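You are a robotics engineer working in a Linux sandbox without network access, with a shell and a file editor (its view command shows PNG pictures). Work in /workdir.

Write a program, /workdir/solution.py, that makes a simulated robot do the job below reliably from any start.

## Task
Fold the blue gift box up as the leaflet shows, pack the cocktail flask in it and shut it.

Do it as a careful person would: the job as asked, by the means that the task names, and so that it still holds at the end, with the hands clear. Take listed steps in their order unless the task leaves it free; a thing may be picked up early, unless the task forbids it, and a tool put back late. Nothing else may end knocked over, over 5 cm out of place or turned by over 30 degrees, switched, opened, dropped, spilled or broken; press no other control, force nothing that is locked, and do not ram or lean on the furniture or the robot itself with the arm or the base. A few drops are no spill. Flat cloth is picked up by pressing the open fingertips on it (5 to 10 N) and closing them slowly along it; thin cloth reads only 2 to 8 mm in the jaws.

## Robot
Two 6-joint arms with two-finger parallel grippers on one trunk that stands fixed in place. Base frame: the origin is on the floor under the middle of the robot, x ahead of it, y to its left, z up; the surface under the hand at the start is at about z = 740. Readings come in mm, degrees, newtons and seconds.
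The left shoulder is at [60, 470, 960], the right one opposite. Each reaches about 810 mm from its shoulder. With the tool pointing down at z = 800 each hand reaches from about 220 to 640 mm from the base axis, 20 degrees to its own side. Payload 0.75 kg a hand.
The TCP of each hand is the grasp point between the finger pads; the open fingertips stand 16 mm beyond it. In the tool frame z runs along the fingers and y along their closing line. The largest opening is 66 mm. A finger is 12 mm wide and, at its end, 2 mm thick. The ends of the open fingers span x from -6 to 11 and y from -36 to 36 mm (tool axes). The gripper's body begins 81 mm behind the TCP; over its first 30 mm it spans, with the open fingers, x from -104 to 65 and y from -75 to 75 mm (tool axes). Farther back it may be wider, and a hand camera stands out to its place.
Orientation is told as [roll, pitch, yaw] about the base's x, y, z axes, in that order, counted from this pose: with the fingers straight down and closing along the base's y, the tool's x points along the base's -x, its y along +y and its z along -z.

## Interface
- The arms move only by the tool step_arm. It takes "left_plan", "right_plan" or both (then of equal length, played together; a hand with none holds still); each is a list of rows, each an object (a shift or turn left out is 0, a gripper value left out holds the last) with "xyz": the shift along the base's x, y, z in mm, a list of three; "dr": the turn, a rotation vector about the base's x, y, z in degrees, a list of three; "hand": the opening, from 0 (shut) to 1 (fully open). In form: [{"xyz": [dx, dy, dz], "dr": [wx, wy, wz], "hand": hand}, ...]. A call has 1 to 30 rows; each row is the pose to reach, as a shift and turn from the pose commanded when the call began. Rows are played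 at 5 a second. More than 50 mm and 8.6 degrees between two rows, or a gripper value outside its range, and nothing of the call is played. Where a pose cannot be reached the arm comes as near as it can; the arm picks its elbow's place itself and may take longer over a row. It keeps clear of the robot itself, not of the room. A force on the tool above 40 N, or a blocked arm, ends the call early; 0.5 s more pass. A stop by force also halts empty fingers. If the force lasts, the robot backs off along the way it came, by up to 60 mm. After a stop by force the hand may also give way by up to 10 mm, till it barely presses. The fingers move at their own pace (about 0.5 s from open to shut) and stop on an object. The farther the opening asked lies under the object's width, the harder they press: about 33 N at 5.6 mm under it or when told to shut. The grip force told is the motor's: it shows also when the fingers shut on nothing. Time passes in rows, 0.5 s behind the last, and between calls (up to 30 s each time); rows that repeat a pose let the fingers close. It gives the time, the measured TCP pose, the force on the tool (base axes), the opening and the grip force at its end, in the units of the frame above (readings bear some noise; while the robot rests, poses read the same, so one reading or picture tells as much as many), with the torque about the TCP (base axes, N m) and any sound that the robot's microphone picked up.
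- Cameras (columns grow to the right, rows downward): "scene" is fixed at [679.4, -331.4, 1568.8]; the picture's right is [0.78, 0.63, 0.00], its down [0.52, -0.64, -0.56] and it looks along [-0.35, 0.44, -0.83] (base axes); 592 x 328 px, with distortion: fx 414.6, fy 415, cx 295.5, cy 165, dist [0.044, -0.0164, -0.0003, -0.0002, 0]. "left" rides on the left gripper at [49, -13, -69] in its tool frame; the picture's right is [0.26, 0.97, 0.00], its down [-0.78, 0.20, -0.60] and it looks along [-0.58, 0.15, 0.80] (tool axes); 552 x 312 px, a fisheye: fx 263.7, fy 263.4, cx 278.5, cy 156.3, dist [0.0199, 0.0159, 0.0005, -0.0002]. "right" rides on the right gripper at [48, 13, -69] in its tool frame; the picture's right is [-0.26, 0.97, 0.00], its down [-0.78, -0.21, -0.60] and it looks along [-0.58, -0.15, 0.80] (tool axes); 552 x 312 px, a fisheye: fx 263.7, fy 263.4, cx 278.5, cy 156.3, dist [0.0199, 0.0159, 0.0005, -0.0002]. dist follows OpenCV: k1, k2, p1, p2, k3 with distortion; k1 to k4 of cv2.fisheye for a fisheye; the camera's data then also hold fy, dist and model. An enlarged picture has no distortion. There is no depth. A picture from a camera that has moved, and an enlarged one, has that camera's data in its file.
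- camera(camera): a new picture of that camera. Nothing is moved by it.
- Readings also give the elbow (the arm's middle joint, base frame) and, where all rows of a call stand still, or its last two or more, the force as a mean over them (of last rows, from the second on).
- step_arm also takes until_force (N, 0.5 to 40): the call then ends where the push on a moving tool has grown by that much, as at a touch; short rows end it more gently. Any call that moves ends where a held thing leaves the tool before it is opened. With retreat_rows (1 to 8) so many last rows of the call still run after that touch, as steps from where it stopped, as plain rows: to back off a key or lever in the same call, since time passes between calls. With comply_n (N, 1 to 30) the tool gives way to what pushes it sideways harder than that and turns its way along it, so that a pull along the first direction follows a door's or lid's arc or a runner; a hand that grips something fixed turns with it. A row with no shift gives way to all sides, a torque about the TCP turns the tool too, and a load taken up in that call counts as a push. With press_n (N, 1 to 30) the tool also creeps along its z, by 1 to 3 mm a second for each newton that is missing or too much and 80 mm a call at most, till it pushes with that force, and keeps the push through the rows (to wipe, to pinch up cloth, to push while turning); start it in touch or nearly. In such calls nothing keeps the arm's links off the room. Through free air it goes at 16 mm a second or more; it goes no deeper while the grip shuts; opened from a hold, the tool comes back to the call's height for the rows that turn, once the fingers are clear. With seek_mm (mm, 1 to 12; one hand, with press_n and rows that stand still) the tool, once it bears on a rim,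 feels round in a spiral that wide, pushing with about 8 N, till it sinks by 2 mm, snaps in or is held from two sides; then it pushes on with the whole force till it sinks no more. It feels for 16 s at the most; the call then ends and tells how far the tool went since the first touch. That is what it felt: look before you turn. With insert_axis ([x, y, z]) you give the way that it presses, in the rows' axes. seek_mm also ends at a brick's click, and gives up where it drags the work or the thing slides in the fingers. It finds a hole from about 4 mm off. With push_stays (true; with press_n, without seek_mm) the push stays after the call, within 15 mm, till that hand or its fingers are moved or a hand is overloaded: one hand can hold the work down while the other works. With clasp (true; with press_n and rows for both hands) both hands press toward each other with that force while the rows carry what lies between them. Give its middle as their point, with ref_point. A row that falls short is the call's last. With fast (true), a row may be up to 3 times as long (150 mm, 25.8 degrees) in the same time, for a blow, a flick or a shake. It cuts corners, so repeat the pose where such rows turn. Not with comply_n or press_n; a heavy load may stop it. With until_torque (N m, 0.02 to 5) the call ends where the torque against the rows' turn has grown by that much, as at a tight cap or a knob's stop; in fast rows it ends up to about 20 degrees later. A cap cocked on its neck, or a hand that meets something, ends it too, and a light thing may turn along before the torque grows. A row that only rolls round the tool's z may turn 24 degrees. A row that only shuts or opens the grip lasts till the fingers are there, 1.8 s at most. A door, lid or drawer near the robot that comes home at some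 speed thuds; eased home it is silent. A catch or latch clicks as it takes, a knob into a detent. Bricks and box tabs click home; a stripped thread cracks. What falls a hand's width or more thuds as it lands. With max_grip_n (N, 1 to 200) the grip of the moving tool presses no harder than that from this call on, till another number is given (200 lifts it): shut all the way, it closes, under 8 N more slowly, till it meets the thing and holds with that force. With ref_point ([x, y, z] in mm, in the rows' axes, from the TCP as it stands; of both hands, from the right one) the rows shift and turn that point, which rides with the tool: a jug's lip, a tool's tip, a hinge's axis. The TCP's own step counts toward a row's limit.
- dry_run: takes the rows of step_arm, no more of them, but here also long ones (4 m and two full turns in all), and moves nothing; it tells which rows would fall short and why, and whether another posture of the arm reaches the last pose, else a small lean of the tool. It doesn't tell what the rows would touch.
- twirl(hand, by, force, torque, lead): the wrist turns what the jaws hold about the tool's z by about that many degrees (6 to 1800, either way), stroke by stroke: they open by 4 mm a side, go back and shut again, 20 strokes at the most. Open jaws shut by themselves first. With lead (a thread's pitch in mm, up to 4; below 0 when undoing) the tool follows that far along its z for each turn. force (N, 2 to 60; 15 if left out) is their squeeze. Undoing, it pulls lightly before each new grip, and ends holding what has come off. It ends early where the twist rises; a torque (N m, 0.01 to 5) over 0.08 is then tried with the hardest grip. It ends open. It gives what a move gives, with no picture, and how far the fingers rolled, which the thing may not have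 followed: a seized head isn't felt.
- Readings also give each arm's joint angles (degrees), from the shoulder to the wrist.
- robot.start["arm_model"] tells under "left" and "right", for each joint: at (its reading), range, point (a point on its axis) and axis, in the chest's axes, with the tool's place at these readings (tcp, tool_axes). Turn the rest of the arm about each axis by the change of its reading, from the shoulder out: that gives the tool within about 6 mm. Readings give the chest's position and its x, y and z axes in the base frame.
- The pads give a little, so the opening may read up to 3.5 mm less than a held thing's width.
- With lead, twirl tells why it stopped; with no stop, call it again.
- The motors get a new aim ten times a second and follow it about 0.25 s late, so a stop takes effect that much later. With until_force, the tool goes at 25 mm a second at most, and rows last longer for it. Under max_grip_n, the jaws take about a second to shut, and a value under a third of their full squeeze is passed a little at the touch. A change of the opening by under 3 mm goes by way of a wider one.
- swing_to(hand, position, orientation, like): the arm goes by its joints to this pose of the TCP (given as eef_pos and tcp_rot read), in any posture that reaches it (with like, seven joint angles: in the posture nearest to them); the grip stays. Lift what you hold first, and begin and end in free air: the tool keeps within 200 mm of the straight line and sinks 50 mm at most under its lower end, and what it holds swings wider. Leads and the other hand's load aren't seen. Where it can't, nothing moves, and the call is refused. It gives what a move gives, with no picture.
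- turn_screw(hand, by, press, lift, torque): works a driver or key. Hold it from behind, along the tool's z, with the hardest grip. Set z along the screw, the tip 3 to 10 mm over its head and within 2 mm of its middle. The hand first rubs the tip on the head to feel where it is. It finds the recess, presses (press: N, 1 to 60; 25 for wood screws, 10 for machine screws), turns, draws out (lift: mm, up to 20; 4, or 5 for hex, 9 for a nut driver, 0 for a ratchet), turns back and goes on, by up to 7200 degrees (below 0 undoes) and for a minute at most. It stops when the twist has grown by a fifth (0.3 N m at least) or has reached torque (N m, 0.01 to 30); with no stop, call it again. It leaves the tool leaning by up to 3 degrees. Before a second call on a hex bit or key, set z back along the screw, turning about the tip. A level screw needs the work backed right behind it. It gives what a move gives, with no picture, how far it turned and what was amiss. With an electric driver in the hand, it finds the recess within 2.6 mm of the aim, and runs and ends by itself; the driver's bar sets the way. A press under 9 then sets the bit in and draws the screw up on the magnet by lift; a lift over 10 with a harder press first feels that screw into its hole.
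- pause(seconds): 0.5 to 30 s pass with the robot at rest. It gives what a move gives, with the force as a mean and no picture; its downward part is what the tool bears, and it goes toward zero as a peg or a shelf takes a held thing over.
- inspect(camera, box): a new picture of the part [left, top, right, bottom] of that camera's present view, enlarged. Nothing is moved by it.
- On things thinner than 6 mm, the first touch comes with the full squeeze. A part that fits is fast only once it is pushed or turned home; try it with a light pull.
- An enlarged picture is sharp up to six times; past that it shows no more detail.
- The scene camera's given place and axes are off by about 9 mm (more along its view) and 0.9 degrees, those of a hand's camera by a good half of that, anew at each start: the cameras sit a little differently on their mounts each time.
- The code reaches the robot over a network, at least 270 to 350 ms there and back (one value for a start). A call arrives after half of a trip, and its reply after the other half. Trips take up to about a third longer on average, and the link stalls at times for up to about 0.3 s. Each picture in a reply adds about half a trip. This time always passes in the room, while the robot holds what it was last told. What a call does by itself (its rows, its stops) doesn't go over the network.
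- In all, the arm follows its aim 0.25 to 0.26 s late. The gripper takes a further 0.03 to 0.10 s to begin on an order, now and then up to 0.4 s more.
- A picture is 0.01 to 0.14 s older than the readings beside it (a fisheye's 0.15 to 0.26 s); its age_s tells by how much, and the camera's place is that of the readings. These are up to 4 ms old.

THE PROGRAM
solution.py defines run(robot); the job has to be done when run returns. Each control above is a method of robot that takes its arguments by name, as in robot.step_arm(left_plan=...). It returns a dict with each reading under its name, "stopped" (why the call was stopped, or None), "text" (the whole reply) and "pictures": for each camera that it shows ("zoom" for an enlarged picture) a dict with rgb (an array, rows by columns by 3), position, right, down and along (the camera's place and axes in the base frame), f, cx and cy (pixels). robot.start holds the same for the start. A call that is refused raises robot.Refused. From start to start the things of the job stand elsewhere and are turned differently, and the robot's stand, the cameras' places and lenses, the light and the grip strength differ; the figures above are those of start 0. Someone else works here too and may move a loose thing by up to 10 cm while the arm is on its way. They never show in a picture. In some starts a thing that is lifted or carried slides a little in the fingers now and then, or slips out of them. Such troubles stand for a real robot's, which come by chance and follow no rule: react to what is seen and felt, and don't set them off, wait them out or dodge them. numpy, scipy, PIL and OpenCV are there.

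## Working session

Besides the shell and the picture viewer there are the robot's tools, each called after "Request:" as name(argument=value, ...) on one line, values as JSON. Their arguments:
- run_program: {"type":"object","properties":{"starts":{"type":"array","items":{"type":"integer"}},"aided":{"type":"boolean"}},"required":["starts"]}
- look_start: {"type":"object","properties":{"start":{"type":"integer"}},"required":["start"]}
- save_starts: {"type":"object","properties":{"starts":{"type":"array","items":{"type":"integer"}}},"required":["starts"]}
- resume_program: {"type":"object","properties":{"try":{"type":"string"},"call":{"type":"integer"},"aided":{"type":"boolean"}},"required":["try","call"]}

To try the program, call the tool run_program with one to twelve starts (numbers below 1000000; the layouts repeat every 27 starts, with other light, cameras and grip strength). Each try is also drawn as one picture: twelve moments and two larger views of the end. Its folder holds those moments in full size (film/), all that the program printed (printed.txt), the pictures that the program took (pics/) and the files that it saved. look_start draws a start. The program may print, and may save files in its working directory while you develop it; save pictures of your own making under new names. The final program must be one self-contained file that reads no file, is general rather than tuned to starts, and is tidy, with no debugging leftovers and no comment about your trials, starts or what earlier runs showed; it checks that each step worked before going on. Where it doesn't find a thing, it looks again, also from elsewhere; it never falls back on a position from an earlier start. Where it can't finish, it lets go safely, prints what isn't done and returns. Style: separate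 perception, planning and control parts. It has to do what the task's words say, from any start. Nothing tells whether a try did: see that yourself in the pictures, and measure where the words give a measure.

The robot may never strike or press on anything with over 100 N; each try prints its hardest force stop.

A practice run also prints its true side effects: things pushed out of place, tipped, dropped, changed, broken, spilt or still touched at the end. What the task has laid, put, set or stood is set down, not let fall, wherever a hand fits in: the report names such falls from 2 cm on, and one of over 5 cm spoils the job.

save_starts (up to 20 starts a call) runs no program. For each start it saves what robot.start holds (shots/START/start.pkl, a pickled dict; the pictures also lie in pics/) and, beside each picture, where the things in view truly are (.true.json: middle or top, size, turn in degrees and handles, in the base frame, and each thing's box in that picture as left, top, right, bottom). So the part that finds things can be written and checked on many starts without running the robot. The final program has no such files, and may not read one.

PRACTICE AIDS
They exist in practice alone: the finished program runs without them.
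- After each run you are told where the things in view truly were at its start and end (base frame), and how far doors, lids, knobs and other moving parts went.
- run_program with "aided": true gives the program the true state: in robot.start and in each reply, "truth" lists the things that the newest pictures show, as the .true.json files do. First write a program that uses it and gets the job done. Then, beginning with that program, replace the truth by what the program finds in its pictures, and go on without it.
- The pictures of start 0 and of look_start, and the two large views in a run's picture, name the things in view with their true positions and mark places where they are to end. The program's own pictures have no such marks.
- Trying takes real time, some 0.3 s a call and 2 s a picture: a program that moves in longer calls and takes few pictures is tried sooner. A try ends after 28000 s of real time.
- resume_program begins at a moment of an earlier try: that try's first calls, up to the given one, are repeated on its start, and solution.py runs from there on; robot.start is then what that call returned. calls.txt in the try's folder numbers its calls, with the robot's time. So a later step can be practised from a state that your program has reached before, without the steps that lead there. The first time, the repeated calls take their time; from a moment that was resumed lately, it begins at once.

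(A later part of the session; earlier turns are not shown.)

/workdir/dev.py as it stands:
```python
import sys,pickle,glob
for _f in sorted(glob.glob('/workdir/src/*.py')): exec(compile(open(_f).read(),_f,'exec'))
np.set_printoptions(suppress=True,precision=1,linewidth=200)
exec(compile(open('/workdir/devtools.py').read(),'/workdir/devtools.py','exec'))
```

```bash
cd /workdir && cat solution.py && cat devtools.py && wc -l src/*.py
```

```text
exec(open('/workdir/dev.py').read())
ROCK=((6,0),(14,10),(14,-6),(18,0),(20,10),(20,-8),(24,0),(24,12),(26,0))
def run(robot):
    j=resume(robot,'060','front');g=j.rig;expect(j,(430,100,-10),{'back wall':80,'left back ear':-30,'front wall':83})
    for h,P in ((L,(410,95,-3)),(R,(405,70,0))):
        s=SIDE[h];j.take_front_wall(OTHER[h],Frame(*P),10);expect(j,P,{'front wall':76});save(g,'taken'+h)
        j.fold_ear(h,'front',[(10,s*39,-s*153),(10,s*40,-s*11),(5,s*45,-s*11)]);expect(j,None,{h+' front ear':82})
        j.fold_ear(h,'back',[(-20,s*48,180),(-15,s*48,180),(-9,s*47,-s*166)]);expect(j,None,{h+' back ear':82});save(g,'ears'+h)
        j.raise_side(h);expect(j,None,{h+' outer wall':48,h+' wall top':34,h+' inner wall':15});save(g,'raised'+h)
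        if h==L: j.let_go();j.go(R,Way(j.box.frame(-20,-190,110),stance(j.box.frame,0,-30,180)));j.look()
    w=j.roll_side(R,True);save(g,'shutr',w)
    if not j.seat_tab(R,w,ROCK): return
    expect(j,None,{'right outer wall':90,'right wall top':85,'right inner wall':95,'back wall':86})
    j.let_go(24);j.look();j.attach(R);j.carry_box(Frame(400,85,0));expect(j,(400,85,0));save(g,'right')
    w=j.roll_side(L,False);save(g,'shutl',w)
    if not j.seat_tab(L,w,ROCK): return
    j.let_go(24);j.look();j.attach(L);save(g,'left')
CAL={25:([-0.33,0.92,-0.94,3.01,2.11,-2.1],[-0.95,-0.3,0.15,3.73,-0.64,3.24]),9:([1.22,-0.17,0.11,-4.5,-0.7,2.25],[-1.37,-0.16,-0.67,3.49,2.33,-0.33]),21:([0.62,0.06,0.02,-1.69,0.17,3.87],[0.77,0.01,-0.09,-1.29,-0.48,2.37])}
def setcal(g,s):
    for h,o in zip(HANDS,CAL[s]): g.arms[h].offset=np.radians(o);g.arms[h].restart(g.arms[h].command)
def tangles(r): return {t['name'][14:]:t['now'] for t in r.get('truth',[]) if 'now' in t}
def tbox(r):
    for t in r.get('truth',[]):
        if t['name']=='blue gift box': return t
def tframe(r):
    t=tbox(r);return Frame(*t['centre'][:2],t['yaw']+90)
def short(r):
    t=tbox(r)
    return ' '.join(''.join(w[0] for w in k.split())+'=%.0f'%v for k,v in sorted({**KNOWN,**tangles(r)}.items()) if abs(v)>1.5)+(' box %.0f %.0f %.0f h%.0f t%.0f'%(*t['centre'],t['yaw']+90,t['tilt']) if t else '')
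def log(g,h,B,tag=''):
    a=g.arms[h];L=g.reply
    print(tag,h[0],B.local(a.tip),'e',B.local(a.tip)-B.local(a.goal[0]),'F',(a.force@B.axes).round(),'g%.0f'%a.gap,short(L),*[l for l in L['text'].split('\n') if 'sound' in l or 'heard' in l or 'short' in l],L['stopped'] or '')
def zoom(g,P,size=120):
    c=SCENE[0];d=np.array(P)-c['position'];z=d@c['along'];u=c['cx']+c['f']*(d@c['right'])/z;v=c['cy']+c['f']*(d@c['down'])/z
    w=size/z*c['f'];hh=w*328/592
    u=np.clip(u,w,592-w);v=np.clip(v,hh,328-hh)
    return g.call('inspect',camera='scene',box=[int(u-w),int(v-hh),int(u+w),int(v+hh)])
SCENE=[None]
LOG=[]
def rec(g):
    open('texts.txt','a').write('%s\n'%[l for l in g.reply['text'].split('\n') if not l.startswith(('left_','right_','chest'))][:6])
    for h,a in g.arms.items(): LOG.append(dict(h=h,q=a.q.copy(),qc=a.q_command.copy(),qg=a.q_goal.copy(),F=np.array(g.reply[h+'_ft_force']),T=np.array(g.reply[h+'_torque']),t=g.reply.get('t',0)))
    pickle.dump(LOG,open('log.pkl','wb'))

_move=Rig.play
def _rmove(g,*a,**k):
    r=_move(g,*a,**k)
    if r: rec(g)
    return r
Rig.play=_rmove

MID={'base':(0,0),'back wall':(77,0),'front wall':(-76.8,0),'lid':(152.3,0),'tuck flap':(224.3,0)}
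for _n,_s in SIDE.items():
    for _k,_v in{'back ear':(75.6,107.15),'front ear':(-75.7,107.15),'inner wall':(0,170.9),'lid wing':(153.4,95.25),'outer wall':(0,114.05),'wall top':(0,142.9)}.items(): MID[_n+' '+_k]=(_v[0],_s*_v[1])
KNOWN={}
def tbx(r):
    KNOWN.update(tangles(r));F=tframe(r);T={t['name'][14:] or 'base':t['centre'] for t in r['truth'] if t['name'].startswith('blue') and 'centre' in t}
    b0=Box(Frame(0,0,0),KNOWN);ks=[k for k in T if k in MID]
    a=np.array([b0.place(k,(*MID[k],1.5))[:2] for k in ks]);b=np.array([T[k][:2] for k in ks],float)
    if len(ks)<4: return Box(F,KNOWN)
    th=np.angle(((b-b.mean(0))@[1,1j]*np.conj((a-a.mean(0))@[1,1j])).sum())
    return Box(Frame(*(b.mean(0)-rot_z(th)[:2,:2]@a.mean(0)),np.degrees(th)),KNOWN)
import os
JOB=[]
def save(g,name,extra=None):
    if isinstance(extra,Way): extra=(extra.tip,extra.axes)
    if JOB: extra=JOB[0].held,extra
    pickle.dump(dict(t=g.reply.get('t',0),arms={h:vars(a) for h,a in g.arms.items()},known=KNOWN,extra=extra),open('ck_%s.pkl'%name,'wb'));print('== %s t=%.1f'%(name,g.reply.get('t',0)))
def load(g,run,name):
    d=pickle.load(open(glob.glob('/workdir/runs/%s*/ck_%s.pkl'%(run,name))[0],'rb'));KNOWN.update(d['known'])
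    for h,a in g.arms.items(): a.sure=True;vars(a).update(d['arms'][h])
    if type(g.robot).__name__=='Mock': g.robot.restore(g)
    return d['extra']
LAST=[];LONG={''.join(w[0] for w in k.split()):k for k in PANELS}
def _look(j): j.box=tbx(j.rig.reply)
def _note(j,t,h=None):
    g=j.rig;r=g.reply;F=tbx(r).frame if tbox(r) else j.box.frame;s=''
    if h: A=g.arms[h];s='%s e%s %.1f F%s g%.1f'%(F.local(A.tip),F.local(A.tip)-F.local(A.goal[0]),np.linalg.norm(turn_of(A.pose[1]@A.goal[1].T)),(A.force@F.axes).round(),A.gap);s+=' Q%s'%np.degrees(A.q-A.q_goal).round() if np.abs(A.q-A.q_goal).max()>.1 else ''
    now=short(r).split();ch=[w for w in now[:-6] if w not in LAST]+[w.split('=')[0]+'=0' for w in LAST if '=' in w and w.split('=')[0] not in [v.split('=')[0] for v in now] and abs(KNOWN.get(LONG.get(w.split('=')[0]),9))<=1]+(now[-6:] if now[-6:]!=LAST[-6:] else []);LAST[:]=now
    print(t,s,*ch,r['stopped'] or '',*[l for l in r['text'].split('\n') if 'sound' in l or 'heard' in l or 'short' in l])
Job.look=_look;Job.note=_note
def calls(run,name):
    t=pickle.load(open(glob.glob('/workdir/runs/%s*/ck_%s.pkl'%(run,name))[0],'rb'))['t']
    return [l for l in open(glob.glob('/workdir/runs/%s*/calls.txt'%run)[0]) if abs(float(l.split()[1])-t)<.2]
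def resume(robot,run,name,st=9):
    j=Job(robot);JOB[:]=[j];j.held,j.extra=load(j.rig,run,name) or (None,None);SCENE[0]=pickle.load(open('/workdir/shots/%d/start.pkl'%st,'rb'))['pictures']['scene'];j.look();return j
L,R='left','right'
def expect(j,p,ang={}):
    r=j.rig.robot
    if type(r).__name__=='Mock': r.setbox(p or j.box.frame.params(),ang);j.rig.reply=r.reply()
    j.look()
def tflask(r):
    for t in r.get('truth',[]):
        if t['name']=='cocktail flask': return Frame(*t['centre'][:2],t['yaw'])
def begin(robot,st):
    j=Job(robot);JOB[:]=[j];setcal(j.rig,st);SCENE[0]=robot.start['pictures']['scene'];j.look();return j
def moveto(j,P,hand=L,spot=(0,186),st=[(0,0,90),(0,0,-90)],tol=6):
    for i in range(2):
        if np.abs((j.box.frame.params()-P)*(1,1,2)).max()<tol: break
        j.slide(hand,Frame(*P),spot,st);expect(j,P);j.note('moved')
  158 src/a_geom.py
   85 src/b1_box.py
  130 src/b2_space.py
  242 src/c_ctrl.py
  407 src/e_job.py
 1022 total
```

```bash
cd /workdir && cat src/a_geom.py src/b1_box.py src/b2_space.py
```

```text
from functools import lru_cache
from itertools import product

import numpy as np
import cv2
from scipy.ndimage import map_coordinates
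from scipy.optimize import least_squares
from scipy.spatial.distance import cdist
from scipy.spatial.transform import Rotation

# ----------------------------------------------------------------------------
# Geometry and kinematics (mm; angles in degrees unless they are joint angles)
# ----------------------------------------------------------------------------
HANDS = ("left", "right")
SIDE = {"left": 1, "right": -1}
OTHER = {"left": "right", "right": "left"}
TABLE_Z = 740.0
UP = np.array([0.0, 0.0, 1.0])
TIP = 16.0
MAX_GAP = 66.0
TOOL_DOWN = np.diag([-1.0, 1.0, -1.0])
FLANGE = np.array([[0.0, 0, 1], [0, 1, 0], [-1, 0, 0]])
JOINT_MIN = np.radians([-175, -104, 2, -175, -105, -175])
JOINT_MAX = np.radians([175, 70, 178, 175, 126, 175])
SAFE_MIN = np.radians([-165, -95, 24, -160, -98, -166])
SAFE_MAX = np.radians([165, 66, 165, 160, 120, 166])
STRAIGHT_WRIST = np.radians(12)
UPPER_ARM, FOREARM, HAND_LENGTH = (59.55, 0.0, 300.0), 300.0, 199.8 + TIP


def vec(*values):
    return np.array(values, float)


def unit(v):
    v = np.asarray(v, float)
    return v / (np.linalg.norm(v) + 1e-12)


def sind(a):
    return np.sin(np.radians(a))


def cosd(a):
    return np.cos(np.radians(a))


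def wrap(a):
    return (a + 180.0) % 360.0 - 180.0


def turn(rotvec):
    return cv2.Rodrigues(np.radians(np.asarray(rotvec, float)))[0]


def turn_of(matrix):
    return Rotation.from_matrix(matrix).as_rotvec(degrees=True)


def rot_x(a):
    c, s = np.cos(a), np.sin(a)
    return np.array([[1, 0, 0], [0, c, -s], [0, s, c]])


def rot_y(a):
    c, s = np.cos(a), np.sin(a)
    return np.array([[c, 0, s], [0, 1, 0], [-s, 0, c]])


def rot_z(a):
    c, s = np.cos(a), np.sin(a)
    return np.array([[c, -s, 0], [s, c, 0], [0, 0, 1]])


def from_rpy(rpy):
    return Rotation.from_euler("xyz", rpy, degrees=True).as_matrix() @ TOOL_DOWN


def to_rpy(axes):
    return Rotation.from_matrix(axes @ TOOL_DOWN).as_euler("xyz", degrees=True)


def tool_axes(z, x=None, y=None):
    """Tool axes with the fingers along z and the x or y axis near the given one."""
    z = unit(z)
    x = unit(np.cross(y, z)) if x is None else unit(x - z * (z @ x))
    return np.stack([x, np.cross(z, x), z], 1)


def shoulder_of(hand):
    return vec(60.0, 470.0 * SIDE[hand], 960.0)


def chain(hand, q):
    """Elbow, wrist, fingertip, tool axes and the six joint axes."""
    waist = rot_z(q[0])
    upper = waist @ rot_y(q[1])
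    fore = upper @ rot_y(q[2] - np.pi / 2)
    pitched = fore @ rot_x(q[3]) @ rot_y(q[4])
    axes = pitched @ rot_x(q[5]) @ FLANGE
    elbow = shoulder_of(hand) + upper @ UPPER_ARM
    wrist = elbow + FOREARM * fore[:, 0]
    joints = np.array([waist[:, 2], upper[:, 1], fore[:, 1], fore[:, 0], pitched[:, 1], pitched[:, 0]])
    return elbow, wrist, wrist + HAND_LENGTH * axes[:, 2], axes, joints


def forward(hand, q):
    """Pose of the point midway between the fingertips."""
    return chain(hand, q)[2:4]


def jacobian(hand, q):
    elbow, wrist, tip, _, joints = chain(hand, q)
    origins = np.array([shoulder_of(hand)] * 2 + [elbow] + [wrist] * 3)
    return np.vstack([np.cross(joints, tip - origins).T, joints.T])


def inverse(hand, tip, axes, near):
    """Joint angles (elbow up) for a fingertip pose, nearest to `near`; None if out of reach."""
    d = tip - HAND_LENGTH * axes[:, 2] - shoulder_of(hand)
    upper, span = np.linalg.norm(UPPER_ARM), np.linalg.norm(d)
    if not 60.0 < span < upper + FOREARM - 0.5:
        return None
    kink = np.arctan2(UPPER_ARM[0], UPPER_ARM[2])
    q0 = np.arctan2(d[1], d[0])
    q1 = (np.arctan2(np.hypot(d[0], d[1]), d[2]) - kink
          - np.arccos((upper ** 2 + span ** 2 - FOREARM ** 2) / (2 * upper * span)))
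    q2 = np.pi + kink - np.arccos((upper ** 2 + FOREARM ** 2 - span ** 2) / (2 * upper * FOREARM))
    m = (rot_z(q0) @ rot_y(q1 + q2 - np.pi / 2)).T @ axes @ FLANGE.T
    options = []
    for s in (1, -1):
        q = vec(q0, q1, q2, np.arctan2(s * m[1, 0], -s * m[2, 0]),
                s * np.arccos(np.clip(m[0, 0], -1, 1)), np.arctan2(s * m[0, 1], s * m[0, 2]))
        options.append(near + (q - near + np.pi) % (2 * np.pi) - np.pi)
    return min(options, key=lambda q: np.abs(q - near).sum())


class Frame:
    """A frame lying on the table: x, y and heading."""

    def __init__(self, x, y, heading):
        self.origin = vec(x, y, TABLE_Z)
        self.heading = float(heading)
        self.axes = rot_z(np.radians(heading))

    def __call__(self, *p):
        return self.origin + self.dir(*p)

    def dir(self, *p):
        return (np.asarray(p[0], float) if len(p) == 1 else vec(*p)) @ self.axes.T

    def local(self, p):
        return (np.asarray(p) - self.origin) @ self.axes

    def params(self):
        return vec(self.origin[0], self.origin[1], self.heading)


# ----------------------------------------------------------------------------
# The box: panels in the box frame (X towards the lid, Y to the left, z up)
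# ----------------------------------------------------------------------------
CARD = 3.0


class Panel:
    """A flat panel, hinged to its parent along the line through `hinge` across `outward`."""

    def __init__(self, parent, hinge, outward, length, outline):
        self.parent, self.length = parent, length
        self.hinge, self.outward = vec(*hinge, CARD / 2), vec(*outward, 0)
        self.outline = np.array(outline, float)
        (x0, y0), (x1, y1) = self.outline.min(0), self.outline.max(0)
        grid = np.array([(x, y) for x in np.linspace(x0, x1, int((x1 - x0) / 12) + 2)
                         for y in np.linspace(y0, y1, int((y1 - y0) / 12) + 2)])
        inside = [cv2.pointPolygonTest(self.outline.astype("f4"), tuple(p), True) > -1 for p in grid]
        flat = np.vstack([grid[inside], self.outline])
        self.points = np.c_[flat, np.full(len(flat), CARD / 2)]


def mirrored(half):
    return half + [(x, -y) for x, y in half[::-1] if y]


def make_panels():
    panels = {
        "base": Panel(None, (0, 0), (1, 0), 0, mirrored([(51.5, 88.3), (-51.5, 88.3)])),
        "front wall": Panel("base", (-51.5, 0), (-1, 0), 50.5, mirrored(
            [(-51.5, 85), (-102, 85), (-102, 10.7), (-96.5, 9.2), (-92.7, 5.3), (-91.3, 0)])),
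        "back wall": Panel("base", (51.5, 0), (1, 0), 51, mirrored([(51.5, 85), (102.6, 85)])),
        "lid": Panel("back wall", (102.6, 0), (1, 0), 99.4, mirrored([(102.6, 77.3), (202, 77.3)])),
        "tuck flap": Panel("lid", (202, 0), (1, 0), 44.7, mirrored(
            [(202, 72), (226, 72), (234, 70.7), (240.5, 66.5), (245, 60), (246.7, 52)])),
    }
    ear = [(55, 85), (55, 127.5), (59, 131.5), (84.5, 131.5), (99, 107), (100.5, 85)]
    wing = [(104.8, 77.3), (106, 84), (110, 91), (116, 98.5), (124.5, 105.5), (147.5, 118.5), (181, 118.5),
            (195.5, 77.3)]
    for side, s in SIDE.items():
        def add(name, parent, x, y, length, outline):
            panels[side + " " + name] = Panel(parent, (x, s * y), (0, s), length, [(a, s * b) for a, b in outline])

        add("front ear", "front wall", -72, 85, 46.5, [(-x, y) for x, y in ear])
        add("back ear", "back wall", 72, 85, 46.5, ear)
        add("lid wing", "lid", 164, 77.3, 41.2, wing)
        add("outer wall", "base", 0, 88.3, 51.2, [(53, 88.3), (53, 139.5), (-53, 139.5), (-53, 88.3)])
        add("wall top", side + " outer wall", 0, 139.5, 6.6,
            [(48.7, 139.5), (48.4, 146.1), (-48.4, 146.1), (-48.7, 139.5)])
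        add("inner wall", side + " wall top", 0, 146.1, 47.9,
            [(48.4, 146.1), (45.5, 194), (10, 194), (8.5, 196.5), (-8.5, 196.5), (-10, 194), (-45.5, 194),
             (-48.4, 146.1)])
    return panels


PANELS = make_panels()


class Box:
    """Where the box lies and how far each crease is folded (degrees)."""

    def __init__(self, frame, angles=None):
        self.frame = frame
        self.angles = dict.fromkeys(PANELS, 0.0)
        self.angles.update(angles or {})

    def changed(self, angles=None, frame=None):
        return Box(frame or self.frame, {**self.angles, **(angles or {})})

    def placement(self, name):
        """Rotation and shift that take a panel from the flat blank to where it is."""
        panel = PANELS[name]
        if panel.parent is None:
            return self.frame.axes, self.frame.origin
        axes, origin = self.placement(panel.parent)
        fold = turn(self.angles[name] * vec(panel.outward[1], -panel.outward[0], 0))
        return axes @ fold, origin + axes @ (panel.hinge - fold @ panel.hinge)

    def place(self, name, points):
        axes, origin = self.placement(name)
        return np.asarray(points, float) @ axes.T + origin

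    def points(self, names=PANELS):
        return np.vstack([self.place(name, PANELS[name].points) for name in names])


# ----------------------------------------------------------------------------
# Free space: the shape of the arms and what they must keep clear of
# ----------------------------------------------------------------------------
HAND_BLOCKS = [((-20, -76, -118), (30, 76, -94)), ((38, -24, -112), (66, 24, -84)),
               ((-115, -26, -160), (-62, 26, -116)), ((-70, -30, -150), (30, 30, -116)),
               ((-28, -34, -235), (28, 34, -118))]
ROBOT_BLOCKS = [((-400, -700, 855), (182, 700, 915)), ((-400, -150, 0), (120, 150, 855))]
ARM_RADIUS = 34.0
BENT_WRIST = np.radians(25)


def hand_blocks(gap):
    """The hand as blocks in its tool axes, from the point between the fingertips."""
    blocks = list(HAND_BLOCKS)
    for near, far in ((0, 8), (8, 18), (18, 30), (30, 46), (46, 66), (66, 94)):
        inner, outer = gap / 2 + 0.08 * near, gap / 2 + min(2 + 0.42 * far, 26)
        width = min(5.5 + 0.32 * far, 28)
        blocks += [((-width, inner, -far), (width, outer, -near)), ((-width, -outer, -far), (width, -inner, -near))]
    return np.array(blocks, float)


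@lru_cache(None)
def hand_points(gap):
    points = []
    for low, high in hand_blocks(gap):
        lines = [np.linspace(a, b, int((b - a) / 30) + 2) for a, b in zip(low, high)]
        points.append(np.stack(np.meshgrid(*lines), -1).reshape(-1, 3))
    return np.vstack(points)


def block_distance(points, blocks):
    blocks = np.asarray(blocks, float)
    beyond = np.maximum(blocks[:, 0] - points[:, None], points[:, None] - blocks[:, 1])
    return float((np.linalg.norm(np.maximum(beyond, 0), axis=2) + np.minimum(beyond.max(2), 0)).min())


class Shape:
    """The room that an arm takes up at true joint angles q."""

    def __init__(self, hand, q, gap):
        elbow, wrist, self.tip, self.axes, _ = chain(hand, q)
        self.gap = 6 * int(round(gap / 6))
        self.spine = np.linspace(wrist, elbow, 9)
        self.points = self.tip + hand_points(self.gap) @ self.axes.T

    def distance(self, points, limit=60.0):
        """Distance to a cloud of points, up to `limit`."""
        if not len(points):
            return limit
        limit = min(limit, cdist(points, self.spine).min() - ARM_RADIUS)
        local = (points - self.tip) @ self.axes
        near = local[np.all(np.abs(local - (-25, 0, -118)) < vec(90, 76, 118) + max(limit, 0), axis=1)]
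        return min(limit, block_distance(near, hand_blocks(self.gap))) if len(near) else limit

    def distance_to_arm(self, other):
        return min(self.distance(other.points), other.distance(self.points),
                   cdist(self.spine, other.spine).min() - 2 * ARM_RADIUS)

    def distance_to_robot(self):
        return min(block_distance(self.points, ROBOT_BLOCKS), block_distance(self.spine, ROBOT_BLOCKS) - ARM_RADIUS)

    def height(self):
        return self.points[:, 2].min() - TABLE_Z


def posture(hand, tip, axes, bend=1):
    """True joint angles for a pose, the wrist bent down (1) or up (-1), well within all limits; or None."""
    q = inverse(hand, tip, axes, vec(0, 0, 1.5, 0, 1.2, 0))
    if q is None:
        return None
    if q[4] * bend < 0:
        q[3:] = q[3] + np.pi, -q[4], q[5] + np.pi
    q[[3, 5]] = (q[[3, 5]] + np.pi) % (2 * np.pi) - np.pi
    return q if joint_room(q) > 0 else None


def joint_room(q):
    """Degrees to the nearest joint limit or to the straight wrist."""
    return np.degrees(min((q - SAFE_MIN).min(), (SAFE_MAX - q).min(), abs(q[4]) - STRAIGHT_WRIST))


def joint_line(hand, start, end, step=38.0, swivel=7.0):
    """Joint angles from start (left out) to end, a row of the robot apart."""
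    if start[4] * end[4] < 0 and np.abs(end - start)[[0, 1, 2, 3, 5]].max() > 1e-9:
        before, after = (start + (end - start) * start[4] / (start[4] - end[4]) for _ in range(2))
        before[4], after[4] = np.sign(start[4]) * BENT_WRIST, np.sign(end[4]) * BENT_WRIST
        return joint_line(hand, start, before) + joint_line(hand, before, after) + joint_line(hand, after, end)
    poses = [forward(hand, q) for q in np.linspace(start, end, 7)]
    pace = max(max(np.linalg.norm(b[0] - a[0]) / step, np.linalg.norm(turn_of(b[1] @ a[1].T)) / swivel)
               for a, b in zip(poses, poses[1:]))
    count = max(6 * pace, np.degrees(np.abs(end - start).max()) / 12)
    return list(np.linspace(start, end, int(count) + 2)[1:])


def plan_route(hand, start, end, gap, other, things):
    """A way in joint space that keeps clear of the other arm, the robot, the table and the things."""
    def room(q):
        shape = Shape(hand, q, gap)
        return vec(shape.height(), shape.distance_to_robot(), shape.distance_to_arm(other), shape.distance(things))

    def shifted(q, shift):
        tip, axes = forward(hand, q)
        found = posture(hand, tip + shift, axes, np.sign(q[4]))
        return q if found is None or np.abs(found - q).max() > 1.2 else found

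    wanted = vec(30, 15, 30, 22)
    ends = [(forward(hand, q)[0], np.minimum(room(q) - 2.0, wanted)) for q in (start, end)]

    def clear(q):
        tip = forward(hand, q)[0]
        least = np.min([need + 0.1 * max(np.linalg.norm(tip - at) - 30, 0) for at, need in ends] + [wanted], 0)
        return np.all(room(q) >= least)

    homeward = unit((shoulder_of(hand) - forward(hand, end)[0]) * (0, 1, 0))
    routes = [[]] + [[shifted(start, a * UP + b * homeward), shifted(end, a * UP + b * homeward)]
                     for a, b in ((35, 0), (70, 0), (40, 70), (120, 40), (70, 140), (190, 100))]
    rng = np.random.default_rng(0)
    for _ in range(120):
        vias = [shifted(q, rng.uniform((-60, -90, 0), (90, 90, 200)) + 50 * homeward) for q in (start, end)]
        middle = (vias[0] + vias[1]) / 2 + rng.normal(0, 0.25, 6) - vec(0, 0.2, 0, 0, 0, 0)
        middle[4] = np.sign(end[4]) * max(middle[4] * np.sign(end[4]), 1.2 * BENT_WRIST)
        routes.append([vias[0], np.clip(middle, SAFE_MIN, SAFE_MAX), vias[1]])
    for vias in routes:
        stops = [start] + vias + [end]
        line = [q for a, b in zip(stops, stops[1:]) for q in joint_line(hand, a, b)]
        if all(clear(q) for q in line[::3] + line[1::3] + line[2::3]):
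            return line
    return None
```

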